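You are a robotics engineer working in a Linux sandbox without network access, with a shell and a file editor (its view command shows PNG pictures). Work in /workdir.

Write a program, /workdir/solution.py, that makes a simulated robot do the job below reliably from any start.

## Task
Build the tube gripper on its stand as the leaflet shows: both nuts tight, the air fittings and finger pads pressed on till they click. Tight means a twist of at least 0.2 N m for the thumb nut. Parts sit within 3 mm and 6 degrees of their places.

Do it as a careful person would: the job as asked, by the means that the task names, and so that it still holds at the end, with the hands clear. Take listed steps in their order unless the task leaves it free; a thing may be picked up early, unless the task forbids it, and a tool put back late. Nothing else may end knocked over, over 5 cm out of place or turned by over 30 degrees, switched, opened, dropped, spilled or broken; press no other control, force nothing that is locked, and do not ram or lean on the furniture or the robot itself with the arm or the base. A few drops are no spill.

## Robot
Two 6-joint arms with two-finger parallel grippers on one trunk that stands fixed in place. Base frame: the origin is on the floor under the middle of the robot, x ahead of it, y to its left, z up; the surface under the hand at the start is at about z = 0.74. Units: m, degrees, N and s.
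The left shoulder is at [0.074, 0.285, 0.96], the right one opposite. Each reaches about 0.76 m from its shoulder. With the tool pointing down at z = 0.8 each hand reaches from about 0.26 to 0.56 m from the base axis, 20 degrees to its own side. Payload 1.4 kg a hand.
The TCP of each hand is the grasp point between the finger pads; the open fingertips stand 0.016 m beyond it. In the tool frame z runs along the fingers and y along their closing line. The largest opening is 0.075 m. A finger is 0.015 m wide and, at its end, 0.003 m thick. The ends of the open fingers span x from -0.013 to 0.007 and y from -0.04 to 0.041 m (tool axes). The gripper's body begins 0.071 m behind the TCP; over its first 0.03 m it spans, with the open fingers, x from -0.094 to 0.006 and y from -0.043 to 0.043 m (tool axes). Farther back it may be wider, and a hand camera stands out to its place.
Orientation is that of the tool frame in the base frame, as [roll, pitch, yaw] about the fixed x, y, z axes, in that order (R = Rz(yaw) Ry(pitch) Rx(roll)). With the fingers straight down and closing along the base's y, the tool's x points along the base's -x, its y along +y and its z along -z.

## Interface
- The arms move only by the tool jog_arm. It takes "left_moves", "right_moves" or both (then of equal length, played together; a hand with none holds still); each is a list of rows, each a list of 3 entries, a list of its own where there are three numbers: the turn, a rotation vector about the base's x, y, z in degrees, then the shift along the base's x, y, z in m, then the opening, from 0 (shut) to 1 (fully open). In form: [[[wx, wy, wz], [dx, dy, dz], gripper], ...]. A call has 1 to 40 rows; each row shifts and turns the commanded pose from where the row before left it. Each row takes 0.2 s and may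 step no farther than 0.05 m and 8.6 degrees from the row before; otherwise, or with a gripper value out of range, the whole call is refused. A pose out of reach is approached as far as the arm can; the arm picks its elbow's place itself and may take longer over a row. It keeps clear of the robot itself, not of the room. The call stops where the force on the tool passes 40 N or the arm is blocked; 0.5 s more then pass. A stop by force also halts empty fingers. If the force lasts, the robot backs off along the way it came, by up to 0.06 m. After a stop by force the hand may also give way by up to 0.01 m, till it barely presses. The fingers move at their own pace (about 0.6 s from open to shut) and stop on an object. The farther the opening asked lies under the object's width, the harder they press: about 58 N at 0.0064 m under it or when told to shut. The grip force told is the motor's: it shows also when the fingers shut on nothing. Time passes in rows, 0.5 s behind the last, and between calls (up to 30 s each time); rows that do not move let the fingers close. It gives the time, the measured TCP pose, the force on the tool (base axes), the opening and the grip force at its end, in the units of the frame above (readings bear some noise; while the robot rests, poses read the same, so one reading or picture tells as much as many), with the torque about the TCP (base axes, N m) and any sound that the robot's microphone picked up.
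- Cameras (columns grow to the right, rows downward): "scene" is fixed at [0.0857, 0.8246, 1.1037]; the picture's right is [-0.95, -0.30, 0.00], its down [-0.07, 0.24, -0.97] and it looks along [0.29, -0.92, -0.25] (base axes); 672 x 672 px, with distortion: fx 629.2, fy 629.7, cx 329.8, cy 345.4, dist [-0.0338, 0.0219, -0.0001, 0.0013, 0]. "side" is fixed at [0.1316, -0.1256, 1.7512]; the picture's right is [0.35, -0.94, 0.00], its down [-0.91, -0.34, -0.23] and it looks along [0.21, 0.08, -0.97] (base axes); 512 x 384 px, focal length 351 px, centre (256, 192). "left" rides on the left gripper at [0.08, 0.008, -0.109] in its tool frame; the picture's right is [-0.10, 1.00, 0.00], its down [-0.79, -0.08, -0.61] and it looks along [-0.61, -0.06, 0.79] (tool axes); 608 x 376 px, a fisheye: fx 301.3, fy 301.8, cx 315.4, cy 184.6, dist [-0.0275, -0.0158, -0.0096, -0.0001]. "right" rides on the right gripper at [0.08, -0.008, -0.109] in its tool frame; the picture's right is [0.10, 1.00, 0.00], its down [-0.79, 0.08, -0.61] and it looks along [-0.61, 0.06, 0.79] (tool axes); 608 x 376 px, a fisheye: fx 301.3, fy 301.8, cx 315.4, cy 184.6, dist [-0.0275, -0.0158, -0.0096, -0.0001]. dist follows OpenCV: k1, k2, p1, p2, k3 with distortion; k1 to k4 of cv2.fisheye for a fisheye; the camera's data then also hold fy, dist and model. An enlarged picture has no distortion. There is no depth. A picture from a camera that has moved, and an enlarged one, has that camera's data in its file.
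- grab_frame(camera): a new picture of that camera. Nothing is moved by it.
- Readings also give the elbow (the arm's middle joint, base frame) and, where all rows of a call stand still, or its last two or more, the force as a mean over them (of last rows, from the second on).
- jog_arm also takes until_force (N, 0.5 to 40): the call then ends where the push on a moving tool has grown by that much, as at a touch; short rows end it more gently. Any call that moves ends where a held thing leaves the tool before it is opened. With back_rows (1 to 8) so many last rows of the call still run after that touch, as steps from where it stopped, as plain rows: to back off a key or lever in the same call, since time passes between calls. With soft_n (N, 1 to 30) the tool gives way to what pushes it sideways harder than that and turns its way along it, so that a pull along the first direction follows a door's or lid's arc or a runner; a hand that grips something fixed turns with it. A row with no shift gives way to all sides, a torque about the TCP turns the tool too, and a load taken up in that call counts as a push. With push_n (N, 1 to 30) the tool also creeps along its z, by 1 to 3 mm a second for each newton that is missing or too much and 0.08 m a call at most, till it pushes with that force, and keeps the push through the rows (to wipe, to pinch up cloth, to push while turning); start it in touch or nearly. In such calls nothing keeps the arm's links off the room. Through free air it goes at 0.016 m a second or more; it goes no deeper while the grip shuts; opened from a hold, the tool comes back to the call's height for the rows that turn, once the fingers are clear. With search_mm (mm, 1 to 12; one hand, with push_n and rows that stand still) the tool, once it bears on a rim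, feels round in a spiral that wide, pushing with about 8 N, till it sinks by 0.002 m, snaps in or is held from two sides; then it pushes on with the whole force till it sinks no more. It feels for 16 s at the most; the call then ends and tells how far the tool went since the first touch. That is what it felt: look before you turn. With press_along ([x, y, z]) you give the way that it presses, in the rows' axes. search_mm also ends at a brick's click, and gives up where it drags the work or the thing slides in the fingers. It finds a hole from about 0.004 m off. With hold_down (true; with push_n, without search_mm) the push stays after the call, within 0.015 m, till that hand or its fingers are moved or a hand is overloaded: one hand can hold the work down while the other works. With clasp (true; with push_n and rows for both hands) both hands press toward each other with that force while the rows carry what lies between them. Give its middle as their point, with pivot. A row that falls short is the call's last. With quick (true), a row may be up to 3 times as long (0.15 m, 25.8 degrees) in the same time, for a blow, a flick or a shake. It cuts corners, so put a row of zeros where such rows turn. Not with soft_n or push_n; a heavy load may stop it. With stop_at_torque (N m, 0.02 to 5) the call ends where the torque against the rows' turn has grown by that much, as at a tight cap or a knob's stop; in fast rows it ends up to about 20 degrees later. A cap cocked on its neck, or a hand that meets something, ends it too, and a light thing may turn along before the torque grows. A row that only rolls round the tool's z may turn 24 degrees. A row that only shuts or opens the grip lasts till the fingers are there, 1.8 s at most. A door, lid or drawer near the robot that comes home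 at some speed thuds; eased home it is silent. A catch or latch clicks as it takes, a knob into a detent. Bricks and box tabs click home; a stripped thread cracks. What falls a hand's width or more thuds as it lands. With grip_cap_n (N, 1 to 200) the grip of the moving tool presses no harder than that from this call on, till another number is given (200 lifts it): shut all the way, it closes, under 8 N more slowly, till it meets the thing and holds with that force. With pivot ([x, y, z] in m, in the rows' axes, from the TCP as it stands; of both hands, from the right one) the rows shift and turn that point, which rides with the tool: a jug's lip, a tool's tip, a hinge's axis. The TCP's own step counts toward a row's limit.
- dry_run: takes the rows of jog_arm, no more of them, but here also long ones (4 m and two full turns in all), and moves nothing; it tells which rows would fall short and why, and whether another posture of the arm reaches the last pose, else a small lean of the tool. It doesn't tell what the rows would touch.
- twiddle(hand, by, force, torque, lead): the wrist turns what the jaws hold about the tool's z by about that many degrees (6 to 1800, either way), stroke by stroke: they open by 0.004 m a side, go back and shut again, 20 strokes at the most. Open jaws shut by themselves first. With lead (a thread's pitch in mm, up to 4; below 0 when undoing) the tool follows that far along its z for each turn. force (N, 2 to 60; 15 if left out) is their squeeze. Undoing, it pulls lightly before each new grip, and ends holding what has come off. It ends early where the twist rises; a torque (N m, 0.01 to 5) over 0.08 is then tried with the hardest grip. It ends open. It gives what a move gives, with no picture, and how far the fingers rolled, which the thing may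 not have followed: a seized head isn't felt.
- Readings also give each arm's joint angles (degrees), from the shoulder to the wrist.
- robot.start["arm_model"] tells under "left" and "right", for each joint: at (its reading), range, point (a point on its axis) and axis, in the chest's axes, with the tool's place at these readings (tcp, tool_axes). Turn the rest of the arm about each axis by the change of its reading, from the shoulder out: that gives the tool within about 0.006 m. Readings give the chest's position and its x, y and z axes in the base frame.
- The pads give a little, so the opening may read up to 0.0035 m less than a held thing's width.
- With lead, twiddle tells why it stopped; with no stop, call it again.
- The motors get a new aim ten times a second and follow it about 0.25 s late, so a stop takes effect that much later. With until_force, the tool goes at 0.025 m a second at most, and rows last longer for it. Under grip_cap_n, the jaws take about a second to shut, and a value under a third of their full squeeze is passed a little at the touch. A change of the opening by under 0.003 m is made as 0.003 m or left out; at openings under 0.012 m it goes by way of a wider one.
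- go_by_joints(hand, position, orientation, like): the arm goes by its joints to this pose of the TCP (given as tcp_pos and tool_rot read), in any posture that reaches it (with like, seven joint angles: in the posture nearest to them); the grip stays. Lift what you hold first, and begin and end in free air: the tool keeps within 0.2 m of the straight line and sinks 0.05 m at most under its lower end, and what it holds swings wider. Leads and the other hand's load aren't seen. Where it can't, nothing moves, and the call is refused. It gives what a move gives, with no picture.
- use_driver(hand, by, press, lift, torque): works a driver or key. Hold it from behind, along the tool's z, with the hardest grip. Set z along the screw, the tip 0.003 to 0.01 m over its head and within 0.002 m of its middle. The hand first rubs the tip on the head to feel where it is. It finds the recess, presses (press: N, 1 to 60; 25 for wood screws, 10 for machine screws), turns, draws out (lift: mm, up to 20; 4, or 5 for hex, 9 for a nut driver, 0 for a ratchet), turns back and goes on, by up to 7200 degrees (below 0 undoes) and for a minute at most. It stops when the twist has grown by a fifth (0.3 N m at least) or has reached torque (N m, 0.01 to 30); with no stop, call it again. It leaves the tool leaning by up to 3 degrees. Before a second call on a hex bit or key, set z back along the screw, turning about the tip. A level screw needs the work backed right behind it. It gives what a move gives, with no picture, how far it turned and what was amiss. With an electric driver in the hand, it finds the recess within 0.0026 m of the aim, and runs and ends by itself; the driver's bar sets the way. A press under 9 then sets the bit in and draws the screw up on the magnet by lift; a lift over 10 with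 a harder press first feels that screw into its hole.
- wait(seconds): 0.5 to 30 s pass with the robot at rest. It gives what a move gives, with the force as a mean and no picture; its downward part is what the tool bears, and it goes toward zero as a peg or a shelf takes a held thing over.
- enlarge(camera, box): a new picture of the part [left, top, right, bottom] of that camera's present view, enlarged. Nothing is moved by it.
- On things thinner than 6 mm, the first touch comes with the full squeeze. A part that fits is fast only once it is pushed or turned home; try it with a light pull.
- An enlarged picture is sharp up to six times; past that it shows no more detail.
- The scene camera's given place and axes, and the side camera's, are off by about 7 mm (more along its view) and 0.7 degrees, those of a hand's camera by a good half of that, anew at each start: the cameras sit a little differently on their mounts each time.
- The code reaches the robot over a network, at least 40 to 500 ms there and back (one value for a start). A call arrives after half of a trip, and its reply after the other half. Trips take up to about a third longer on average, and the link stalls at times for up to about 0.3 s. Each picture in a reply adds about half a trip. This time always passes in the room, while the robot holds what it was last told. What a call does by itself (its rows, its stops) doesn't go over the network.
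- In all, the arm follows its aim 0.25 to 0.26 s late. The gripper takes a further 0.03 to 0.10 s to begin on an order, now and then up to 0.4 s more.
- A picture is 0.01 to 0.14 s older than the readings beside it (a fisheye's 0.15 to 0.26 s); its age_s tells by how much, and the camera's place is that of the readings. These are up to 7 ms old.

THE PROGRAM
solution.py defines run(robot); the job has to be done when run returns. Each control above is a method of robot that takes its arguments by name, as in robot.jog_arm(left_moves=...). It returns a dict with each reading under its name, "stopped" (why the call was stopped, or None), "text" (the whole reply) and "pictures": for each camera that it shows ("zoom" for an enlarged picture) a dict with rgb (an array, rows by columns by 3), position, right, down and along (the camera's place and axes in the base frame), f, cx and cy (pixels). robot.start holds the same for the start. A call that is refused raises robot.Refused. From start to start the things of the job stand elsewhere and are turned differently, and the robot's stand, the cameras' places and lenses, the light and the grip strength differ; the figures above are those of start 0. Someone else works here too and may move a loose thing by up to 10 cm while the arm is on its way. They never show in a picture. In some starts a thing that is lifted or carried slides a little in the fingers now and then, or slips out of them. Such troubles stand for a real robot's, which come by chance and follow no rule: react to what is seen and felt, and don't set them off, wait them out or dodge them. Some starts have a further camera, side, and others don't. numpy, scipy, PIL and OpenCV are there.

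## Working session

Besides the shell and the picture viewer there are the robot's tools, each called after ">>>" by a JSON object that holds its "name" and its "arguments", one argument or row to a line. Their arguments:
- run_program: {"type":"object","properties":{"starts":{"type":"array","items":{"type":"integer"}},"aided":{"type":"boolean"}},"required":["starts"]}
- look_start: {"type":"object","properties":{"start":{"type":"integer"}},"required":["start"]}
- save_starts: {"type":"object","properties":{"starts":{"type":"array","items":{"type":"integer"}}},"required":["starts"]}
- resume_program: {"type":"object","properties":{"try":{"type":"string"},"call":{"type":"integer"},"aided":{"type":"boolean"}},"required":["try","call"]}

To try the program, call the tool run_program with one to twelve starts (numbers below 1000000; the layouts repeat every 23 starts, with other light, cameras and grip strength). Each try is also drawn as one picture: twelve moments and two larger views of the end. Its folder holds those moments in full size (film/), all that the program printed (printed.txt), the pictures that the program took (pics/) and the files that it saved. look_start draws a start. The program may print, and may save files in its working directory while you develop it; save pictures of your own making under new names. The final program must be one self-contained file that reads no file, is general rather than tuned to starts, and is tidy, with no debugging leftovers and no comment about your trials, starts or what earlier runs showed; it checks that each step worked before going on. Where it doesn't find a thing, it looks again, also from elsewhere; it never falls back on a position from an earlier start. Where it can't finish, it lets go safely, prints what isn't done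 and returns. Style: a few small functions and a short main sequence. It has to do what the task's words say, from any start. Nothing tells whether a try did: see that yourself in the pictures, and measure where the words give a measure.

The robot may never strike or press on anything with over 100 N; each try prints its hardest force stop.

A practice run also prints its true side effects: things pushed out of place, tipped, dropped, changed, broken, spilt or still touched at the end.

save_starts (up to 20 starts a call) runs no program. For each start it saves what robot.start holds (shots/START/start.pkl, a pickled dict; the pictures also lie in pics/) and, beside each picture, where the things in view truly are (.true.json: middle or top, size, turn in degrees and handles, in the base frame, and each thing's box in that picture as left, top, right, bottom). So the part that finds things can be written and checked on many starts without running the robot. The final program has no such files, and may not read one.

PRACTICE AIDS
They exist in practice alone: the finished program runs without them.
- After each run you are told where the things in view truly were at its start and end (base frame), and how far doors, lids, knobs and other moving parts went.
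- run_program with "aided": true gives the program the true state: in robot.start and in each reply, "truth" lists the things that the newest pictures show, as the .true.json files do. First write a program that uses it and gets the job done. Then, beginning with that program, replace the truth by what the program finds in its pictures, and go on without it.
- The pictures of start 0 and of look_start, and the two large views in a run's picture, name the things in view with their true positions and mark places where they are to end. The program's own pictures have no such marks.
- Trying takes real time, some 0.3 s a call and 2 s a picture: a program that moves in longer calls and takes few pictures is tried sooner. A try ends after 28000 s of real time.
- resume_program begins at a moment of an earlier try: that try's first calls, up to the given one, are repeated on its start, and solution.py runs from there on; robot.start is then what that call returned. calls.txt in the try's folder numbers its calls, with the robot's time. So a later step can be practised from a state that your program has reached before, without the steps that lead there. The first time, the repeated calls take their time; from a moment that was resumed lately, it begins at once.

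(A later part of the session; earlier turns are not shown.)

>>> {"name": "run_program", "arguments": {
  "starts": [47,61,54,55,56,57,39,40,41,42,28,29]
}}

```text
start 47: the program ran to its end; ended at 1842 s after 951 calls; force stops 1, the hardest at 40 N; side effects: none; picture: runs/040_start47/film.png
truly, at the start (base frame, m): gripper stand middle [0.574, 0.289, 0.782], turned -180.0 degrees; spacer plate middle [0.434, 0.502, 0.757], turned -67.0 degrees; gripper body middle [0.623, 0.47, 0.81], turned -67.0 degrees; dowel pin middle [0.385, -0.043, 0.766], turned -36.0 degrees; jaw sensor middle [0.53, 0.065, 0.772], turned -90.0 degrees; gripper finger middle [0.345, -0.034, 0.767], turned -160.0 degrees; dowel pin middle [0.329, 0.016, 0.756], turned -82.0 degrees; jaw sensor middle [0.53, 0.02, 0.772], turned -90.0 degrees; gripper finger middle [0.417, 0.151, 0.767], turned -89.0 degrees; thumb nut middle [0.414, 0.078, 0.758], turned 26.0 degrees; red air fitting middle [0.477, -0.117, 0.747], turned -103.0 degrees; finger pad middle [0.373, 0.041, 0.758], turned 160.0 degrees; thumb nut middle [0.347, 0.206, 0.758], turned -16.0 degrees; blue air fitting middle [0.569, 0.046, 0.757], turned -36.0 degrees; finger pad middle [0.672, 0.157, 0.75], turned 31.0 degrees; brown mailer left front ear middle [0.368, -0.355, 0.741], turned to -0.0 degrees (shut 90.0, open 0.0)
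truly, at the end (base frame, m): gripper stand middle [0.48, 0.274, 0.782], turned -178.0 degrees; spacer plate middle [0.481, 0.264, 0.787], turned -178.0 degrees; gripper body middle [0.479, 0.27, 0.853], turned -178.0 degrees; dowel pin middle [0.516, 0.254, 0.785], turned 11.0 degrees; jaw sensor middle [0.465, 0.232, 0.845], turned 4.0 degrees; gripper finger middle [0.461, 0.263, 0.886], turned -178.0 degrees; dowel pin middle [0.444, 0.251, 0.785], turned 8.0 degrees; jaw sensor middle [0.497, 0.234, 0.845], turned -178.0 degrees; gripper finger middle [0.498, 0.264, 0.886], turned 2.0 degrees; thumb nut middle [0.542, 0.265, 0.808], turned 7.0 degrees; red air fitting middle [0.494, 0.304, 0.849], turned 164.0 degrees; finger pad middle [0.462, 0.263, 0.913], turned -178.0 degrees; thumb nut middle [0.418, 0.262, 0.808], turned -46.0 degrees; blue air fitting middle [0.462, 0.303, 0.848], turned 78.0 degrees; finger pad middle [0.498, 0.264, 0.913], turned -178.0 degrees; brown mailer front wall middle [0.367, -0.49, 0.741], turned to 0.0 degrees (shut 90.0, open 0.0)
truly, parts that move: brown mailer left front ear turns from 90 (shut) to 0 (open) degrees: -0 at the start, -0 to -0 on the way, -0 at the end; brown mailer front wall turns from 90 (shut) to 0 (open) degrees: 0 at the start, 0 to 0 on the way, 0 at the end; brown mailer left inner wall turns from 90 (shut) to 0 (open) degrees: 0 at the start, 0 to 0 on the way, 0 at the end
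The gripper is built.

start 61: the program ran to its end; ended at 1093 s after 580 calls; force stops 0; side effects: none; picture: runs/040_start61/film.png
truly, at the start (base frame, m): gripper stand middle [0.589, 0.075, 0.782], turned -98.0 degrees; spacer plate middle [0.422, 0.338, 0.763], turned 14.0 degrees; gripper body middle [0.612, 0.251, 0.81], turned -176.0 degrees; dowel pin middle [0.488, -0.063, 0.766], turned -163.0 degrees; jaw sensor middle [0.54, -0.057, 0.772], turned -90.0 degrees; gripper finger middle [0.372, 0.003, 0.767], turned 47.0 degrees; dowel pin middle [0.37, -0.08, 0.766], turned -176.0 degrees; jaw sensor middle [0.54, -0.102, 0.772], turned -90.0 degrees; gripper finger middle [0.481, 0.214, 0.767], turned -75.0 degrees; thumb nut middle [0.436, -0.034, 0.758], turned -61.0 degrees; red air fitting middle [0.507, -0.21, 0.757], turned -32.0 degrees; finger pad middle [0.369, 0.093, 0.758], turned -47.0 degrees; thumb nut middle [0.488, 0.122, 0.758], turned 102.0 degrees; blue air fitting middle [0.424, 0.047, 0.757], turned 104.0 degrees; finger pad middle [0.346, 0.212, 0.758], turned 177.0 degrees; beige kit board middle [0.505, 0.078, 0.752], turned -90.0 degrees
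truly, at the end (base frame, m): gripper stand middle [0.471, 0.108, 0.782], turned -168.0 degrees; spacer plate middle [0.473, 0.099, 0.787], turned -168.0 degrees; gripper body middle [0.472, 0.105, 0.853], turned -168.0 degrees; dowel pin middle [0.511, 0.095, 0.785], turned -85.0 degrees; jaw sensor middle [0.54, -0.057, 0.772], turned -90.0 degrees; gripper finger middle [0.474, 0.282, 0.767], turned -179.0 degrees; dowel pin middle [0.441, 0.08, 0.785], turned 43.0 degrees; jaw sensor middle [0.54, -0.102, 0.772], turned -90.0 degrees; gripper finger middle [0.481, 0.214, 0.767], turned -75.0 degrees; thumb nut middle [0.436, -0.034, 0.758], turned -61.0 degrees; red air fitting middle [0.508, -0.209, 0.758], turned 48.0 degrees; finger pad middle [0.386, 0.188, 0.758], turned -35.0 degrees; thumb nut middle [0.534, 0.111, 0.814], turned 117.0 degrees; blue air fitting middle [0.417, -0.122, 0.758], turned -84.0 degrees; finger pad middle [0.346, 0.213, 0.758], turned 178.0 degrees; beige kit board middle [0.504, 0.078, 0.752], turned -90.0 degrees
truly, parts that move: brown mailer left front ear turns from 90 (shut) to 0 (open) degrees: -0 at the start, -0 to -0 on the way, -0 at the end; brown mailer left inner wall turns from 90 (shut) to 0 (open) degrees: 0 at the start, 0 to 0 on the way, 0 at the end
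DevStop too many failures. Done 4

start 54: the program ran to its end; ended at 1925 s after 930 calls; force stops 1, the hardest at 40 N; side effects: none; picture: runs/040_start54/film.png
truly, at the start (base frame, m): gripper stand middle [0.477, 0.103, 0.782], turned -92.0 degrees; spacer plate middle [0.305, 0.316, 0.756], turned -71.0 degrees; gripper body middle [0.554, 0.325, 0.81], turned 156.0 degrees; dowel pin middle [0.521, -0.124, 0.766], turned -157.0 degrees; jaw sensor middle [0.482, -0.032, 0.772], turned -92.0 degrees; gripper finger middle [0.299, 0.189, 0.767], turned -70.0 degrees; dowel pin middle [0.595, 0.09, 0.766], turned 144.0 degrees; jaw sensor middle [0.481, -0.077, 0.772], turned -92.0 degrees; gripper finger middle [0.291, 0.008, 0.767], turned -86.0 degrees; thumb nut middle [0.328, -0.077, 0.758], turned 143.0 degrees; red air fitting middle [0.339, 0.061, 0.757], turned 172.0 degrees; finger pad middle [0.358, 0.154, 0.758], turned -116.0 degrees; thumb nut middle [0.476, -0.207, 0.75], turned -165.0 degrees; blue air fitting middle [0.407, -0.16, 0.757], turned 158.0 degrees; finger pad middle [0.268, 0.113, 0.75], turned -155.0 degrees; brown mailer left front ear middle [0.318, -0.455, 0.741], turned to -0.0 degrees (shut 90.0, open 0.0)
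truly, at the end (base frame, m): gripper stand middle [0.477, 0.103, 0.782], turned -92.0 degrees; spacer plate middle [0.486, 0.103, 0.787], turned -92.0 degrees; gripper body middle [0.481, 0.102, 0.853], turned -91.0 degrees; dowel pin middle [0.496, 0.066, 0.785], turned 156.0 degrees; jaw sensor middle [0.517, 0.086, 0.845], turned -91.0 degrees; gripper finger middle [0.486, 0.084, 0.886], turned -91.0 degrees; dowel pin middle [0.499, 0.138, 0.785], turned 99.0 degrees; jaw sensor middle [0.518, 0.118, 0.845], turned -91.0 degrees; gripper finger middle [0.487, 0.12, 0.886], turned 88.0 degrees; thumb nut middle [0.485, 0.041, 0.808], turned -147.0 degrees; red air fitting middle [0.447, 0.119, 0.848], turned -109.0 degrees; finger pad middle [0.486, 0.084, 0.913], turned -92.0 degrees; thumb nut middle [0.489, 0.165, 0.808], turned 32.0 degrees; blue air fitting middle [0.446, 0.087, 0.848], turned -128.0 degrees; finger pad middle [0.487, 0.12, 0.913], turned -92.0 degrees; brown mailer left front ear middle [0.318, -0.455, 0.741], turned to -0.0 degrees (shut 90.0, open 0.0)
truly, parts that move: brown mailer left front ear turns from 90 (shut) to 0 (open) degrees: -0 at the start, -0 to -0 on the way, -0 at the end; brown mailer left inner wall turns from 90 (shut) to 0 (open) degrees: 0 at the start, 0 to 0 on the way, 0 at the end
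The gripper is built.

start 55: the program ran to its end; ended at 931 s after 441 calls; force stops 4, the hardest at 40 N; side effects: none; picture: runs/040_start55/film.png
truly, at the start (base frame, m): gripper stand middle [0.539, 0.214, 0.781], turned 164.0 degrees; spacer plate middle [0.304, 0.392, 0.756], turned 60.0 degrees; gripper body middle [0.56, 0.41, 0.81], turned -34.0 degrees; dowel pin middle [0.524, 0.041, 0.766], turned 73.0 degrees; jaw sensor middle [0.442, 0.014, 0.772], turned -93.0 degrees; gripper finger middle [0.283, 0.024, 0.767], turned 139.0 degrees; dowel pin middle [0.518, 0.079, 0.766], turned -87.0 degrees; jaw sensor middle [0.439, -0.031, 0.772], turned -93.0 degrees; gripper finger middle [0.224, 0.205, 0.75], turned -103.0 degrees; thumb nut middle [0.432, -0.138, 0.758], turned 179.0 degrees; red air fitting middle [0.273, -0.117, 0.757], turned 16.0 degrees; finger pad middle [0.304, 0.238, 0.758], turned 36.0 degrees; thumb nut middle [0.459, -0.093, 0.758], turned 30.0 degrees; blue air fitting middle [0.254, 0.071, 0.757], turned -27.0 degrees; finger pad middle [0.337, -0.112, 0.758], turned 68.0 degrees; sample label middle [0.486, -0.235, 0.815], turned -90.0 degrees
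truly, at the end (base frame, m): gripper stand middle [0.511, 0.206, 0.781], turned 171.0 degrees; spacer plate middle [0.508, 0.197, 0.785], turned 171.0 degrees; gripper body middle [0.511, 0.203, 0.851], turned 171.0 degrees; dowel pin middle [0.472, 0.191, 0.784], turned 123.0 degrees; jaw sensor middle [0.44, 0.014, 0.772], turned -93.0 degrees; gripper finger middle [0.282, 0.024, 0.767], turned 139.0 degrees; dowel pin middle [0.543, 0.18, 0.783], turned -82.0 degrees; jaw sensor middle [0.438, -0.031, 0.772], turned -93.0 degrees; gripper finger middle [0.224, 0.205, 0.75], turned -103.0 degrees; thumb nut middle [0.431, -0.138, 0.758], turned 179.0 degrees; red air fitting middle [0.272, -0.116, 0.758], turned 94.0 degrees; finger pad middle [0.303, 0.238, 0.758], turned 36.0 degrees; thumb nut middle [0.571, 0.186, 0.811], turned 141.0 degrees; blue air fitting middle [0.253, 0.071, 0.758], turned -106.0 degrees; finger pad middle [0.336, -0.112, 0.758], turned 71.0 degrees; beige kit board middle [0.413, 0.15, 0.752], turned -93.0 degrees
truly, parts that move: brown mailer left front ear turns from 90 (shut) to 0 (open) degrees: -0 at the start, -0 to -0 on the way, -0 at the end; brown mailer left outer wall turns from 90 (shut) to 0 (open) degrees: 0 at the start, 0 to 0 on the way, 0 at the end
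DevStop too many failures. Done 4

start 56: the program ran to its end; ended at 1794 s after 880 calls; force stops 0; side effects: none; picture: runs/040_start56/film.png
truly, at the start (base frame, m): gripper stand middle [0.468, 0.197, 0.782], turned -92.0 degrees; spacer plate middle [0.364, 0.372, 0.763], turned 160.0 degrees; gripper body middle [0.52, 0.422, 0.81], turned 80.0 degrees; dowel pin middle [0.312, 0.191, 0.766], turned -31.0 degrees; jaw sensor middle [0.473, 0.061, 0.772], turned -92.0 degrees; gripper finger middle [0.311, 0.032, 0.767], turned 10.0 degrees; dowel pin middle [0.384, -0.117, 0.744], turned 174.0 degrees; jaw sensor middle [0.472, 0.016, 0.772], turned -92.0 degrees; gripper finger middle [0.282, 0.131, 0.767], turned 160.0 degrees; thumb nut middle [0.356, -0.064, 0.758], turned 167.0 degrees; red air fitting middle [0.583, -0.052, 0.757], turned -102.0 degrees; finger pad middle [0.348, 0.145, 0.758], turned 109.0 degrees; thumb nut middle [0.573, 0.138, 0.758], turned 66.0 degrees; blue air fitting middle [0.447, 0.006, 0.757], turned 3.0 degrees; finger pad middle [0.629, 0.17, 0.75], turned -30.0 degrees; brown mailer left front ear middle [0.318, -0.355, 0.741], turned to -0.0 degrees (shut 90.0, open 0.0)
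truly, at the end (base frame, m): gripper stand middle [0.468, 0.197, 0.782], turned -92.0 degrees; spacer plate middle [0.478, 0.196, 0.787], turned -92.0 degrees; gripper body middle [0.472, 0.196, 0.853], turned -92.0 degrees; dowel pin middle [0.491, 0.232, 0.785], turned -127.0 degrees; jaw sensor middle [0.509, 0.179, 0.845], turned -92.0 degrees; gripper finger middle [0.479, 0.214, 0.886], turned 89.0 degrees; dowel pin middle [0.488, 0.16, 0.785], turned -14.0 degrees; jaw sensor middle [0.51, 0.21, 0.845], turned -92.0 degrees; gripper finger middle [0.478, 0.178, 0.886], turned -92.0 degrees; thumb nut middle [0.476, 0.134, 0.808], turned -33.0 degrees; red air fitting middle [0.439, 0.213, 0.848], turned -109.0 degrees; finger pad middle [0.478, 0.178, 0.913], turned -92.0 degrees; thumb nut middle [0.481, 0.258, 0.808], turned -108.0 degrees; blue air fitting middle [0.438, 0.181, 0.848], turned -69.0 degrees; finger pad middle [0.479, 0.213, 0.913], turned -92.0 degrees; brown mailer front wall middle [0.317, -0.49, 0.741], turned to 0.0 degrees (shut 90.0, open 0.0)
truly, parts that move: brown mailer left front ear turns from 90 (shut) to 0 (open) degrees: -0 at the start, -0 to -0 on the way, -0 at the end; brown mailer front wall turns from 90 (shut) to 0 (open) degrees: 0 at the start, 0 to 0 on the way, 0 at the end; brown mailer left inner wall turns from 90 (shut) to 0 (open) degrees: 0 at the start, 0 to 0 on the way, 0 at the end
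The gripper is built.

start 57: the program ran to its end; ended at 1792 s after 923 calls; force stops 0; side effects: none; picture: runs/040_start57/film.png
truly, at the start (base frame, m): gripper stand middle [0.507, 0.14, 0.782], turned -91.0 degrees; spacer plate middle [0.4, 0.426, 0.759], turned -120.0 degrees; gripper body middle [0.66, 0.34, 0.809], turned -143.0 degrees; dowel pin middle [0.37, -0.151, 0.766], turned 125.0 degrees; jaw sensor middle [0.515, 0.004, 0.772], turned -91.0 degrees; gripper finger middle [0.333, 0.288, 0.767], turned 72.0 degrees; dowel pin middle [0.515, -0.122, 0.766], turned -140.0 degrees; jaw sensor middle [0.515, -0.041, 0.772], turned -91.0 degrees; gripper finger middle [0.448, 0.014, 0.767], turned -82.0 degrees; thumb nut middle [0.627, 0.051, 0.758], turned 100.0 degrees; red air fitting middle [0.619, 0.089, 0.757], turned 18.0 degrees; finger pad middle [0.396, -0.18, 0.75], turned -102.0 degrees; thumb nut middle [0.371, -0.007, 0.758], turned 162.0 degrees; blue air fitting middle [0.407, 0.157, 0.757], turned -138.0 degrees; finger pad middle [0.632, -0.1, 0.758], turned -13.0 degrees; beige kit board middle [0.483, 0.14, 0.752], turned -91.0 degrees
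truly, at the end (base frame, m): gripper stand middle [0.508, 0.14, 0.782], turned -91.0 degrees; spacer plate middle [0.517, 0.139, 0.787], turned -91.0 degrees; gripper body middle [0.511, 0.139, 0.853], turned -91.0 degrees; dowel pin middle [0.528, 0.103, 0.785], turned 154.0 degrees; jaw sensor middle [0.548, 0.123, 0.845], turned -91.0 degrees; gripper finger middle [0.517, 0.121, 0.886], turned 89.0 degrees; dowel pin middle [0.529, 0.175, 0.785], turned -79.0 degrees; jaw sensor middle [0.548, 0.155, 0.845], turned -91.0 degrees; gripper finger middle [0.517, 0.157, 0.886], turned -92.0 degrees; thumb nut middle [0.518, 0.202, 0.808], turned -157.0 degrees; red air fitting middle [0.477, 0.156, 0.848], turned 121.0 degrees; finger pad middle [0.517, 0.157, 0.913], turned -91.0 degrees; thumb nut middle [0.517, 0.078, 0.808], turned 140.0 degrees; blue air fitting middle [0.477, 0.123, 0.848], turned -155.0 degrees; finger pad middle [0.517, 0.121, 0.913], turned -91.0 degrees; brown mailer left front ear middle [0.368, -0.455, 0.741], turned to -0.0 degrees (shut 90.0, open 0.0)
truly, parts that move: brown mailer left front ear turns from 90 (shut) to 0 (open) degrees: -0 at the start, -0 to -0 on the way, -0 at the end; brown mailer left inner wall turns from 90 (shut) to 0 (open) degrees: 0 at the start, 0 to 0 on the way, 0 at the end
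The gripper is built.

start 39: the program ran to its end; ended at 1725 s after 940 calls; force stops 1, the hardest at 40 N; side effects: none; picture: runs/040_start39/film.png
truly, at the start (base frame, m): gripper stand middle [0.422, 0.115, 0.782], turned -93.0 degrees; spacer plate middle [0.273, 0.366, 0.756], turned 78.0 degrees; gripper body middle [0.614, 0.032, 0.798], turned -94.0 degrees; dowel pin middle [0.555, 0.312, 0.766], turned -106.0 degrees; jaw sensor middle [0.425, -0.02, 0.772], turned -93.0 degrees; gripper finger middle [0.238, 0.104, 0.767], turned -84.0 degrees; dowel pin middle [0.456, -0.167, 0.766], turned -144.0 degrees; jaw sensor middle [0.423, -0.065, 0.772], turned -93.0 degrees; gripper finger middle [0.225, 0.152, 0.757], turned -139.0 degrees; thumb nut middle [0.265, -0.149, 0.758], turned 100.0 degrees; red air fitting middle [0.301, 0.118, 0.757], turned -94.0 degrees; finger pad middle [0.298, 0.027, 0.758], turned 76.0 degrees; thumb nut middle [0.378, -0.172, 0.758], turned 99.0 degrees; blue air fitting middle [0.32, -0.021, 0.757], turned -56.0 degrees; finger pad middle [0.273, -0.029, 0.758], turned -174.0 degrees; beige kit board middle [0.397, 0.116, 0.752], turned -93.0 degrees
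truly, at the end (base frame, m): gripper stand middle [0.422, 0.115, 0.782], turned -93.0 degrees; spacer plate middle [0.432, 0.114, 0.787], turned -93.0 degrees; gripper body middle [0.426, 0.115, 0.853], turned -92.0 degrees; jaw sensor middle [0.462, 0.097, 0.845], turned -92.0 degrees; gripper finger middle [0.433, 0.132, 0.886], turned 88.0 degrees; dowel pin middle [0.441, 0.078, 0.785], turned -176.0 degrees; jaw sensor middle [0.464, 0.129, 0.845], turned -92.0 degrees; gripper finger middle [0.432, 0.097, 0.886], turned 88.0 degrees; thumb nut middle [0.429, 0.052, 0.808], turned -96.0 degrees; red air fitting middle [0.393, 0.132, 0.848], turned 147.0 degrees; finger pad middle [0.432, 0.096, 0.913], turned -92.0 degrees; thumb nut middle [0.435, 0.176, 0.808], turned 24.0 degrees; blue air fitting middle [0.392, 0.1, 0.848], turned 131.0 degrees; finger pad middle [0.433, 0.132, 0.913], turned 87.0 degrees; brown mailer left front ear middle [0.268, -0.455, 0.741], turned to -0.0 degrees (shut 90.0, open 0.0); brown mailer front wall middle [0.267, -0.59, 0.741], turned to 0.0 degrees (shut 90.0, open 0.0)
truly, parts that move: brown mailer left front ear turns from 90 (shut) to 0 (open) degrees: -0 at the start, -0 to -0 on the way, -0 at the end; brown mailer left wall top turns from 90 (shut) to 0 (open) degrees: 0 at the start, 0 to 0 on the way, 0 at the end; brown mailer left inner wall turns from 90 (shut) to 0 (open) degrees: 0 at the start, 0 to 0 on the way, 0 at the end; brown mailer front wall turns from 90 (shut) to 0 (open) degrees: 0 at the start, 0 to 0 on the way, 0 at the end
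The gripper is built.

start 40: the program ran to its end; ended at 2306 s after 1233 calls; force stops 0; side effects: none; picture: runs/040_start40/film.png
truly, at the start (base frame, m): gripper stand middle [0.453, 0.23, 0.782], turned -92.0 degrees; spacer plate middle [0.367, 0.409, 0.763], turned 24.0 degrees; gripper body middle [0.666, 0.362, 0.793], turned 101.0 degrees; dowel pin middle [0.595, 0.01, 0.744], turned -62.0 degrees; jaw sensor middle [0.458, 0.094, 0.772], turned -92.0 degrees; gripper finger middle [0.494, 0.04, 0.767], turned -108.0 degrees; dowel pin middle [0.351, 0.087, 0.766], turned 53.0 degrees; jaw sensor middle [0.456, 0.049, 0.772], turned -92.0 degrees; gripper finger middle [0.366, -0.058, 0.767], turned 105.0 degrees; thumb nut middle [0.318, 0.016, 0.758], turned 30.0 degrees; red air fitting middle [0.333, 0.169, 0.757], turned -59.0 degrees; finger pad middle [0.583, 0.2, 0.758], turned 166.0 degrees; thumb nut middle [0.27, 0.087, 0.758], turned 5.0 degrees; blue air fitting middle [0.406, 0.053, 0.757], turned 36.0 degrees; finger pad middle [0.322, 0.133, 0.758], turned 108.0 degrees; beige kit board middle [0.428, 0.231, 0.752], turned -92.0 degrees
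truly, at the end (base frame, m): gripper stand middle [0.453, 0.23, 0.782], turned -92.0 degrees; spacer plate middle [0.463, 0.229, 0.787], turned -92.0 degrees; gripper body middle [0.457, 0.229, 0.853], turned -92.0 degrees; dowel pin middle [0.473, 0.193, 0.785], turned -95.0 degrees; jaw sensor middle [0.493, 0.212, 0.845], turned -90.0 degrees; gripper finger middle [0.462, 0.211, 0.886], turned -92.0 degrees; dowel pin middle [0.475, 0.265, 0.785], turned 124.0 degrees; jaw sensor middle [0.494, 0.244, 0.845], turned 89.0 degrees; gripper finger middle [0.463, 0.247, 0.886], turned 89.0 degrees; thumb nut middle [0.465, 0.291, 0.808], turned 38.0 degrees; red air fitting middle [0.423, 0.246, 0.848], turned -91.0 degrees; finger pad middle [0.462, 0.211, 0.913], turned 88.0 degrees; thumb nut middle [0.461, 0.167, 0.808], turned -90.0 degrees; blue air fitting middle [0.422, 0.214, 0.848], turned -137.0 degrees; finger pad middle [0.463, 0.247, 0.913], turned -92.0 degrees; brown mailer front wall middle [0.317, -0.49, 0.741], turned to 0.0 degrees (shut 90.0, open 0.0)
truly, parts that move: brown mailer front wall turns from 90 (shut) to 0 (open) degrees: 0 at the start, 0 to 0 on the way, 0 at the end; brown mailer left front ear turns from 90 (shut) to 0 (open) degrees: -0 at the start, -0 to -0 on the way, -0 at the end; brown mailer left inner wall turns from 90 (shut) to 0 (open) degrees: 0 at the start, 0 to 0 on the way, 0 at the end
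The gripper is built.

start 41: the program ran to its end; ended at 1749 s after 862 calls; force stops 104, the hardest at 42 N; side effects: none; picture: runs/040_start41/film.png
truly, at the start (base frame, m): gripper stand middle [0.564, -0.002, 0.781], turned -12.0 degrees; spacer plate middle [0.342, 0.31, 0.76], turned 10.0 degrees; gripper body middle [0.581, 0.236, 0.81], turned -44.0 degrees; dowel pin middle [0.26, 0.074, 0.744], turned 88.0 degrees; jaw sensor middle [0.471, -0.099, 0.772], turned -90.0 degrees; gripper finger middle [0.377, -0.315, 0.757], turned -76.0 degrees; dowel pin middle [0.311, -0.143, 0.766], turned 58.0 degrees; jaw sensor middle [0.47, -0.144, 0.772], turned -90.0 degrees; gripper finger middle [0.334, 0.176, 0.767], turned 139.0 degrees; thumb nut middle [0.334, 0.02, 0.758], turned 27.0 degrees; red air fitting middle [0.587, 0.129, 0.757], turned 95.0 degrees; finger pad middle [0.566, -0.241, 0.758], turned 61.0 degrees; thumb nut middle [0.286, -0.081, 0.758], turned -129.0 degrees; blue air fitting middle [0.343, -0.035, 0.757], turned 92.0 degrees; finger pad middle [0.329, 0.12, 0.758], turned 67.0 degrees; beige kit board middle [0.436, 0.036, 0.752], turned -90.0 degrees
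truly, at the end (base frame, m): gripper stand middle [0.525, 0.013, 0.781], turned -10.0 degrees; spacer plate middle [0.527, 0.024, 0.785], turned -9.0 degrees; gripper body middle [0.528, 0.018, 0.851], turned -9.0 degrees; dowel pin middle [0.564, 0.028, 0.783], turned -25.0 degrees; jaw sensor middle [0.461, -0.095, 0.772], turned -91.0 degrees; gripper finger middle [0.377, -0.315, 0.757], turned -76.0 degrees; dowel pin middle [0.493, 0.04, 0.784], turned 91.0 degrees; jaw sensor middle [0.46, -0.14, 0.772], turned -91.0 degrees; gripper finger middle [0.335, 0.243, 0.767], turned 180.0 degrees; thumb nut middle [0.466, 0.034, 0.808], turned -107.0 degrees; red air fitting middle [0.579, 0.132, 0.758], turned 96.0 degrees; finger pad middle [0.556, -0.238, 0.758], turned 64.0 degrees; thumb nut middle [0.278, -0.077, 0.758], turned -129.0 degrees; blue air fitting middle [0.336, -0.032, 0.758], turned 66.0 degrees; finger pad middle [0.446, 0.281, 0.758], turned -176.0 degrees; beige kit board middle [0.427, 0.04, 0.752], turned -91.0 degrees
truly, parts that move: brown mailer left front ear turns from 90 (shut) to 0 (open) degrees: -0 at the start, -0 to -0 on the way, -0 at the end
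DevStop too many failures. Done 5

start 42: the program ran to its end; ended at 1663 s after 899 calls; force stops 0; side effects: none; picture: runs/040_start42/film.png
truly, at the start (base frame, m): gripper stand middle [0.525, 0.106, 0.782], turned -89.0 degrees; spacer plate middle [0.358, 0.233, 0.756], turned -81.0 degrees; gripper body middle [0.423, 0.414, 0.809], turned -29.0 degrees; dowel pin middle [0.668, -0.086, 0.756], turned 68.0 degrees; jaw sensor middle [0.537, -0.029, 0.772], turned -89.0 degrees; gripper finger middle [0.421, 0.228, 0.767], turned 156.0 degrees; dowel pin middle [0.322, 0.015, 0.756], turned -112.0 degrees; jaw sensor middle [0.538, -0.074, 0.772], turned -89.0 degrees; gripper finger middle [0.618, 0.146, 0.767], turned -159.0 degrees; thumb nut middle [0.652, 0.048, 0.758], turned -75.0 degrees; red air fitting middle [0.377, -0.135, 0.757], turned 128.0 degrees; finger pad middle [0.424, 0.185, 0.758], turned -34.0 degrees; thumb nut middle [0.39, 0.043, 0.758], turned -87.0 degrees; blue air fitting middle [0.358, -0.016, 0.757], turned 79.0 degrees; finger pad middle [0.412, 0.005, 0.758], turned 12.0 degrees; beige kit board middle [0.5, 0.105, 0.752], turned -89.0 degrees
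truly, at the end (base frame, m): gripper stand middle [0.469, 0.126, 0.782], turned -128.0 degrees; spacer plate middle [0.477, 0.121, 0.787], turned -128.0 degrees; gripper body middle [0.472, 0.125, 0.853], turned -128.0 degrees; dowel pin middle [0.507, 0.142, 0.785], turned 75.0 degrees; jaw sensor middle [0.491, 0.089, 0.845], turned -127.0 degrees; gripper finger middle [0.466, 0.106, 0.886], turned 52.0 degrees; dowel pin middle [0.463, 0.085, 0.785], turned -74.0 degrees; jaw sensor middle [0.511, 0.115, 0.845], turned -128.0 degrees; gripper finger middle [0.488, 0.135, 0.886], turned -127.0 degrees; thumb nut middle [0.514, 0.169, 0.808], turned 159.0 degrees; red air fitting middle [0.455, 0.158, 0.848], turned -178.0 degrees; finger pad middle [0.466, 0.107, 0.913], turned -127.0 degrees; thumb nut middle [0.439, 0.071, 0.808], turned -121.0 degrees; blue air fitting middle [0.435, 0.133, 0.848], turned -134.0 degrees; finger pad middle [0.488, 0.135, 0.913], turned -128.0 degrees; brown mailer left front ear middle [0.368, -0.455, 0.741], turned to -0.0 degrees (shut 90.0, open 0.0)
truly, parts that move: brown mailer left front ear turns from 90 (shut) to 0 (open) degrees: -0 at the start, -0 to -0 on the way, -0 at the end; brown mailer left inner wall turns from 90 (shut) to 0 (open) degrees: 0 at the start, 0 to 0 on the way, 0 at the end
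The gripper is built.

start 28: the program ran to its end; ended at 2082 s after 1256 calls; force stops 0; side effects: none; picture: runs/040_start28/film.png
truly, at the start (base frame, m): gripper stand middle [0.555, 0.206, 0.782], turned -91.0 degrees; spacer plate middle [0.45, 0.45, 0.763], turned 36.0 degrees; gripper body middle [0.621, 0.462, 0.81], turned -178.0 degrees; dowel pin middle [0.698, 0.259, 0.756], turned -19.0 degrees; jaw sensor middle [0.562, 0.071, 0.772], turned -91.0 degrees; gripper finger middle [0.406, 0.274, 0.767], turned 147.0 degrees; dowel pin middle [0.379, -0.027, 0.766], turned 102.0 degrees; jaw sensor middle [0.561, 0.026, 0.772], turned -91.0 degrees; gripper finger middle [0.395, 0.115, 0.767], turned 102.0 degrees; thumb nut middle [0.453, -0.065, 0.758], turned 32.0 degrees; red air fitting middle [0.502, 0.078, 0.757], turned -24.0 degrees; finger pad middle [0.41, -0.042, 0.758], turned 136.0 degrees; thumb nut middle [0.461, 0.011, 0.758], turned -171.0 degrees; blue air fitting middle [0.542, -0.106, 0.747], turned -22.0 degrees; finger pad middle [0.407, 0.159, 0.758], turned -170.0 degrees; brown mailer left front ear middle [0.418, -0.355, 0.741], turned to -0.0 degrees (shut 90.0, open 0.0)
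truly, at the end (base frame, m): gripper stand middle [0.491, 0.229, 0.782], turned -136.0 degrees; spacer plate middle [0.498, 0.223, 0.787], turned -136.0 degrees; gripper body middle [0.493, 0.227, 0.853], turned -136.0 degrees; dowel pin middle [0.532, 0.24, 0.785], turned 24.0 degrees; jaw sensor middle [0.508, 0.189, 0.845], turned -135.0 degrees; gripper finger middle [0.485, 0.21, 0.886], turned 45.0 degrees; dowel pin middle [0.48, 0.189, 0.785], turned -136.0 degrees; jaw sensor middle [0.53, 0.211, 0.845], turned -136.0 degrees; gripper finger middle [0.51, 0.235, 0.886], turned -136.0 degrees; thumb nut middle [0.454, 0.179, 0.808], turned 40.0 degrees; red air fitting middle [0.481, 0.262, 0.848], turned 93.0 degrees; finger pad middle [0.51, 0.235, 0.913], turned -136.0 degrees; thumb nut middle [0.543, 0.266, 0.808], turned 34.0 degrees; blue air fitting middle [0.458, 0.24, 0.848], turned -127.0 degrees; finger pad middle [0.484, 0.21, 0.913], turned -136.0 degrees; brown mailer front wall middle [0.417, -0.49, 0.741], turned to 0.0 degrees (shut 90.0, open 0.0)
truly, parts that move: brown mailer left front ear turns from 90 (shut) to 0 (open) degrees: -0 at the start, -0 to -0 on the way, -0 at the end; brown mailer front wall turns from 90 (shut) to 0 (open) degrees: 0 at the start, 0 to 0 on the way, 0 at the end; brown mailer left inner wall turns from 90 (shut) to 0 (open) degrees: 0 at the start, 0 to 0 on the way, 0 at the end
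The gripper is built.

start 29: the program ran to its end; ended at 1195 s after 656 calls; force stops 80, the hardest at 42 N; side effects: none; picture: runs/040_start29/film.png
truly, at the start (base frame, m): gripper stand middle [0.591, 0.133, 0.78], turned 161.0 degrees; spacer plate middle [0.324, 0.328, 0.756], turned -175.0 degrees; gripper body middle [0.546, 0.38, 0.81], turned -166.0 degrees; dowel pin middle [0.341, 0.075, 0.766], turned -99.0 degrees; jaw sensor middle [0.485, -0.019, 0.772], turned -87.0 degrees; gripper finger middle [0.396, -0.218, 0.748], turned -32.0 degrees; dowel pin middle [0.448, 0.093, 0.766], turned -177.0 degrees; jaw sensor middle [0.487, -0.064, 0.772], turned -87.0 degrees; gripper finger middle [0.265, 0.026, 0.748], turned -19.0 degrees; thumb nut middle [0.42, -0.026, 0.758], turned -137.0 degrees; red air fitting middle [0.262, 0.075, 0.747], turned 64.0 degrees; finger pad middle [0.315, 0.168, 0.758], turned 167.0 degrees; thumb nut middle [0.433, 0.154, 0.758], turned 127.0 degrees; blue air fitting middle [0.511, -0.1, 0.757], turned -128.0 degrees; finger pad middle [0.597, -0.062, 0.758], turned 72.0 degrees; brown mailer left front ear middle [0.318, -0.455, 0.741], turned to -0.0 degrees (shut 90.0, open 0.0)
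truly, at the end (base frame, m): gripper stand middle [0.535, 0.139, 0.781], turned 171.0 degrees; spacer plate middle [0.533, 0.129, 0.786], turned 171.0 degrees; gripper body middle [0.536, 0.135, 0.851], turned 171.0 degrees; dowel pin middle [0.568, 0.112, 0.783], turned 149.0 degrees; jaw sensor middle [0.476, -0.016, 0.772], turned -88.0 degrees; gripper finger middle [0.396, -0.218, 0.748], turned -32.0 degrees; dowel pin middle [0.496, 0.124, 0.784], turned 6.0 degrees; jaw sensor middle [0.478, -0.061, 0.772], turned -87.0 degrees; gripper finger middle [0.26, 0.026, 0.748], turned 57.0 degrees; thumb nut middle [0.413, -0.023, 0.758], turned -137.0 degrees; red air fitting middle [0.257, 0.075, 0.747], turned 65.0 degrees; finger pad middle [0.307, 0.17, 0.758], turned 177.0 degrees; thumb nut middle [0.397, 0.073, 0.758], turned 172.0 degrees; blue air fitting middle [0.504, -0.096, 0.758], turned -98.0 degrees; finger pad middle [0.588, -0.06, 0.758], turned 79.0 degrees; beige kit board middle [0.436, 0.117, 0.752], turned -88.0 degrees
truly, parts that move: brown mailer left front ear turns from 90 (shut) to 0 (open) degrees: -0 at the start, -0 to -0 on the way, -0 at the end
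DevStop too many failures. Done 4
```

```bash
cd /workdir; cat /tmp/mock_a.txt /tmp/mock_b.txt | grep -E '^(6|7|8|9|16|17|18|19) ' | cut -c1-330; for s in 61 55 41 29; do echo == $s; grep -E 'plan_haul|^\[.*\] stand \[|- haul' runs/040_start$s/log.txt | cut -c1-200;  grep '!!' runs/040_start$s/log.txt | cut -c1-120; done; for s in 47 54 56 57 39 40 42 28; do echo == $s; grep '!!' runs/040_start$s/log.txt | cut -c1-120; done
```

```text
6 798s cpu206 awk17.9 A:dow l0/0 A:nut l0/0 HAULl(170,140) awk0.2 |dow l0/0 |dow l0/0 |spa l0/0 |bod l15/15 |nut l15/15 [l48° lean10] |nut l15/15 [l120° lean50] |sen r45/45 |sen r30/30 |red l14/15> l45/45 |blu r14/15> l45/45 |fin r15/15> l45/45> l15/15 |fin l15/75 |pad r15/60> l15/15 |pad r45/45> l30/60
7 760s cpu150 awk0.0 awk0.0 |dow r0/0 |dow l0/0 |spa l9/15> l0/0 |bod l15/15 |nut r44/0> l45/45 [l90° lean0] |nut r0/0 [r75° lean10] |sen r30/30 |sen r30/30 |red l60/30>~ l45/45 |blu r46/45 |fin l15/15 |fin l0/0 |pad r0/0> r45/45 |pad l45/30> l15/15
8 736s cpu773 awk1.5 awk1.5 |dow r45/45 |dow l30/30 |spa l15/15 |bod l30/14> l59/15 |nut l0/0 [l63° lean10] |nut r36/30 [l48° lean10] |sen r15/15> l30/30 |sen r15/15> r60/60 |red r31/60 |blu r31/60 |fin l15/15 |fin l15/15 |pad l30/60 |pad l30/30
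9 722s cpu1088 awk4.1 HAULl(190,80) awk0.0 |dow l15/15 |dow l15/15 |spa l0/0> l0/0 |bod l30/30 |nut r0/0> l0/0 [l48° lean10] |nut l30/30 [l120° lean50] |sen l15/15 |sen l15/15 |red l31/60 |blu r16/15> l45/45 |fin l15/15 |fin l15/15>~ l45/45 |pad l30/60 |pad l45/30> l15/15
16 743s cpu128 awk0.0 awk0.0 |dow l15/15 |dow r30/30 |spa l0/0 |bod l54/54> l21/30 |nut l15/15 [l66° lean10] |nut r15/15 [l90° lean0] |sen l15/15 |sen l15/15 |red r14/15> l45/45 |blu l1/0> l45/45 |fin l15/15 |fin r45/45 |pad l45/45 |pad r15/15> r30/60
17 736s cpu396 awk0.0 A:pad l30/30 awk0.0 |dow l45/45>~ l30/60 |dow l0/0 |spa l7/0 |bod l46/46> l1/1> l59/15 |nut l0/0 [l84° lean10] |nut l0/0 [l93° lean10] |sen l15/15 |sen l15/15 |red r29/30> l45/45 |blu l31/60 |fin l15/15 |fin l15/15 |pad l45/45 |pad l45/30> l0/0
18 773s cpu1604 awk25.4 A:nut r0/0 A:pad l0/0 HAULl(160,180) awk0.0 |dow l45/45 |dow l15/15 |spa l11/0 |bod l30/30> l15/15 |nut r0/0 [r51° lean10] |nut r15/15 [l48° lean10] |sen l45/45 |sen l45/45 |red l31/30>~ r45/45 |blu r31/60 |fin r30/30 |fin l15/15 |pad r15/15> r45/45 |pad l15/60> l15/15
19 834s cpu118 awk6.2 A:spa l0/0 A:pad l0/0 A:nut r0/0 HAULl(160,120) awk0.1 |dow r45/45 |dow l0/0 |spa l0/0 |bod l24/15 |nut l45/45 [l78° lean0] |nut l15/15 [l69° lean10] |sen r30/30> l15/15 |sen r30/30> l15/15 |red r1/0> l45/45 |blu l46/45 |fin l30/30 |fin l45/45 |pad l0/0> l45/45 |pad r15/15> l45/45
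== 61
[69 120s c69] stand [595.6  63.1 781.3] yaw -99.8 tilt 0.1 awk 26.4 [[-1.7, 0.3, 0.1, -0.8, -0.7, 2.9], [-1.7, 0.9, -0.1, 4.8, 0.2, 5.3]]
[178 445s c199] stand [595.6  63.1 781.3] yaw -99.8 tilt 0.1 awk 26.4 [[-1.7, 0.3, 0.1, -0.8, -0.7, 2.9], [-1.7, 0.9, -0.1, 4.8, 0.2, 5.3]]
[178 445s c199] plan_haul now 26.4 cost 3.1 (1, 160) 200 ['body', 'blue fitting', 'pad', 'nut', 'finger']
[202 502s c229] plan_haul now 26.4 cost 2.8 (1, 160) 200 ['blue fitting', 'pad', 'nut', 'finger']
[283 658s c272] - haul 1 160
[323 703s c279] stand [469.8  91.4 779.8] yaw -169.2 tilt 0.6 awk 1.6 [[-1.7, 0.3, 0.1, -0.8, -0.7, 2.9], [-1.7, 0.9, -0.1, 4.8, 0.2, 5.3]]
[193 489s c219] !! Trying again: the left arm stopped: stopped in row 1 (left hand): the held thing left the tool; the c
[425 860s c305] !! Trying again: the left arm stopped: stopped in row 4 (left hand): the held thing left the tool; the c
[556 1066s c347] !! Trying again: no hand gets at the nut
[559 1069s c348] !! Trying again: no hand gets at the nut
[562 1072s c349] !! Trying again: no hand gets at the nut
[565 1075s c350] !! Trying again: no hand gets at the nut
[568 1079s c351] !! Trying again: no hand gets at the nut
[571 1082s c352] !! Trying again: no hand gets at the nut
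[574 1085s c353] !! Trying again: no hand gets at the nut
[577 1089s c354] !! Trying again: no hand gets at the nut
[580 1092s c355] !! Trying again: no hand gets at the nut
[580 1092s c355] !! DevStop too many failures. Done 4
== 55
[69 146s c68] stand [530.9 195.5 780.8] yaw 163.0 tilt 1.9 awk 3.9 [[-1.1, 0.1, 1.3, -0.6, 0.1, 1.7], [-0.6, 0.4, 1.2, 3.4, 1.6, -3.7]]
[152 412s c164] stand [530.9 195.5 780.8] yaw 163.0 tilt 1.9 awk 3.9 [[-1.1, 0.1, 1.3, -0.6, 0.1, 1.7], [-0.6, 0.4, 1.2, 3.4, 1.6, -3.7]]
[152 412s c164] plan_haul now 3.9 cost 0.3 (1, 190) 80 []
[152 412s c164] - haul 1 190
[179 455s c183] stand [502.5 187.8 781.1] yaw 169.9 tilt 1.6 awk 2.0 [[-1.1, 0.1, 1.3, -0.6, 0.1, 1.7], [-0.6, 0.4, 1.2, 3.4, 1.6, -3.7]]
[417 896s c236] !! Trying again: no hand gets at the nut
[420 900s c237] !! Trying again: no hand gets at the nut
[423 904s c238] !! Trying again: no hand gets at the nut
[426 908s c238] !! Trying again: no hand gets at the nut
[429 913s c239] !! Trying again: no hand gets at the nut
[432 917s c240] !! Trying again: no hand gets at the nut
[435 921s c241] !! Trying again: no hand gets at the nut
[438 926s c242] !! Trying again: no hand gets at the nut
[441 930s c243] !! Trying again: no hand gets at the nut
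[441 930s c244] !! DevStop too many failures. Done 4
== 41
[69 128s c68] stand [564.6   7.6 779.8] yaw -11.6 tilt 1.7 awk 25.4 [[-0.3, 0.8, 0.2, 0.7, -1.5, -3.6], [-0.7, 0.4, 0.4, 0.3, -1.8, -3.7]]
[196 482s c194] stand [564.6   7.6 779.8] yaw -11.6 tilt 1.7 awk 25.4 [[-0.3, 0.8, 0.2, 0.7, -1.5, -3.6], [-0.7, 0.4, 0.4, 0.3, -1.8, -3.7]]
[196 482s c195] plan_haul now 25.4 cost 1.1 (-1, 160) 180 ['pad', 'nut']
[235 566s c218] - haul -1 160
[272 622s c223] plan_haul now 16.6 cost 0.7 (-1, 160) 140 []
[272 622s c223] - haul -1 160
[303 668s c229] plan_haul now 16.2 cost 0.6 (-1, 160) 140 []
[303 668s c229] - haul -1 160
[349 740s c235] plan_haul now 15.4 cost 0.5 (-1, 160) 140 []
[349 740s c235] - haul -1 160
[382 798s c238] plan_haul now 15.4 cost 0.5 (-1, 160) 140 []
[382 798s c238] - haul -1 160
[421 862s c242] plan_haul now 14.4 cost 0.5 (-1, 160) 140 []
[421 862s c242] - haul -1 160
[454 919s c247] plan_haul now 14.3 cost 0.5 (-1, 160) 140 []
[454 919s c247] - haul -1 160
[499 993s c252] plan_haul now 13.8 cost 0.7 (-1, 140) 140 ['finger']
[518 1029s c257] - haul -1 140
[552 1078s c259] stand [509.   28.7 781. ] yaw -13.1 tilt 0.0 awk 9.4 [[-0.3, 0.8, 0.2, 0.7, -1.5, -3.6], [-0.7, 0.4, 0.4, 0.3, -1.8, -3.7]]
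[808 1609s c343] !! Trying again: no grip gets the nut to its place
[820 1638s c356] !! Trying again: no grip gets the nut to its place
[826 1655s c366] !! Trying again: no grip gets the nut to its place
[832 1670s c375] !! Trying again: no grip gets the nut to its place
[838 1686s c384] !! Trying again: no grip gets the nut to its place
[844 1702s c394] !! Trying again: no grip gets the nut to its place
[850 1718s c401] !! Trying again: no grip gets the nut to its place
[856 1732s c411] !! Trying again: no grip gets the nut to its place
[862 1748s c420] !! Trying again: no grip gets the nut to its place
[862 1748s c420] !! DevStop too many failures. Done 5
== 29
[69 122s c69] stand [589.4 131.6 780.2] yaw 161.8 tilt 2.7 awk 18.2 [[0.4, 0.2, 0.5, -0.1, -0.5, 0.9], [0.1, 0.7, -0.3, -1.2, -2.2, -0.4]]
[162 400s c175] stand [589.4 131.6 780.2] yaw 161.8 tilt 2.7 awk 18.2 [[0.4, 0.2, 0.5, -0.1, -0.5, 0.9], [0.1, 0.7, -0.3, -1.2, -2.2, -0.4]]
[162 400s c176] plan_haul now 18.2 cost 1.1 (1, 170) 140 ['nut', 'dowel']
[198 472s c205] - haul 1 170
[232 516s c210] plan_haul now 8.4 cost 0.5 (1, 170) 100 []
[232 516s c210] - haul 1 170
[259 551s c215] plan_haul now 8.1 cost 0.4 (1, 170) 100 []
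[259 551s c215] - haul 1 170
[292 597s c220] plan_haul now 7.7 cost 0.3 (1, 160) 100 []
[292 597s c220] - haul 1 160
[325 645s c225] plan_haul now 6.7 cost 0.3 (1, 160) 100 []
[325 645s c225] - haul 1 160
[354 686s c227] plan_haul now 7.1 cost 0.3 (1, 160) 100 []
[354 686s c227] - haul 1 160
[388 734s c230] plan_haul now 6.7 cost 0.3 (1, 170) 100 []
[388 734s c230] - haul 1 170
[418 774s c234] plan_haul now 6.4 cost 0.6 (1, 160) 100 ['dowel']
[437 816s c250] - haul 1 160
[460 848s c251] stand [496.3 150.9 781. ] yaw 165.5 tilt 0.0 awk 2.2 [[0.4, 0.2, 0.5, -0.1, -0.5, 0.9], [0.1, 0.7, -0.3, -1.2, -2.2, -0.4]]
[590 1047s c290] !! Trying again: no grip gets the nut to its place
[596 1062s c299] !! Trying again: no grip gets the nut to its place
[602 1077s c308] !! Trying again: no grip gets the nut to its place
[614 1107s c325] !! Trying again: no grip gets the nut to its place
[629 1139s c338] !! Trying again: no grip gets the nut to its place
[635 1151s c346] !! Trying again: no grip gets the nut to its place
[644 1170s c353] !! Trying again: no grip gets the nut to its place
[650 1182s c359] !! Trying again: no grip gets the nut to its place
[656 1194s c367] !! Trying again: no grip gets the nut to its place
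[656 1194s c368] !! DevStop too many failures. Done 4
== 47
[286 645s c320] !! Trying again: no grip gets the dowel to its place
[949 1835s c497] !! The gripper is built.
== 54
[244 538s c198] !! Trying again: the left arm stopped: stopped in row 6 (left hand): the held thing left the tool; the c
[467 1051s c287] !! Trying again: the left arm stopped: stopped in row 13 (left hand): the held thing left the tool; the
[880 1838s c380] !! Trying again: the left arm stopped: stopped in row 1 (left hand): the force on the tool passed its l
[928 1918s c397] !! The gripper is built.
== 56
[878 1788s c395] !! The gripper is built.
== 57
[921 1784s c394] !! The gripper is built.
== 39
[833 1521s c330] !! Trying again: the left arm stopped: stopped in row 1 (left hand): the force on the tool passed its l
[938 1720s c395] !! The gripper is built.
== 40
[277 624s c248] !! Trying again: the dowel is not where it was
[680 1400s c326] !! Trying again: the sensor has slid too far in the fingers
[1231 2301s c502] !! The gripper is built.
== 42
[897 1655s c373] !! The gripper is built.
== 28
[501 824s c276] !! Trying again: the spacer does not go in
[1254 2075s c433] !! The gripper is built.
```

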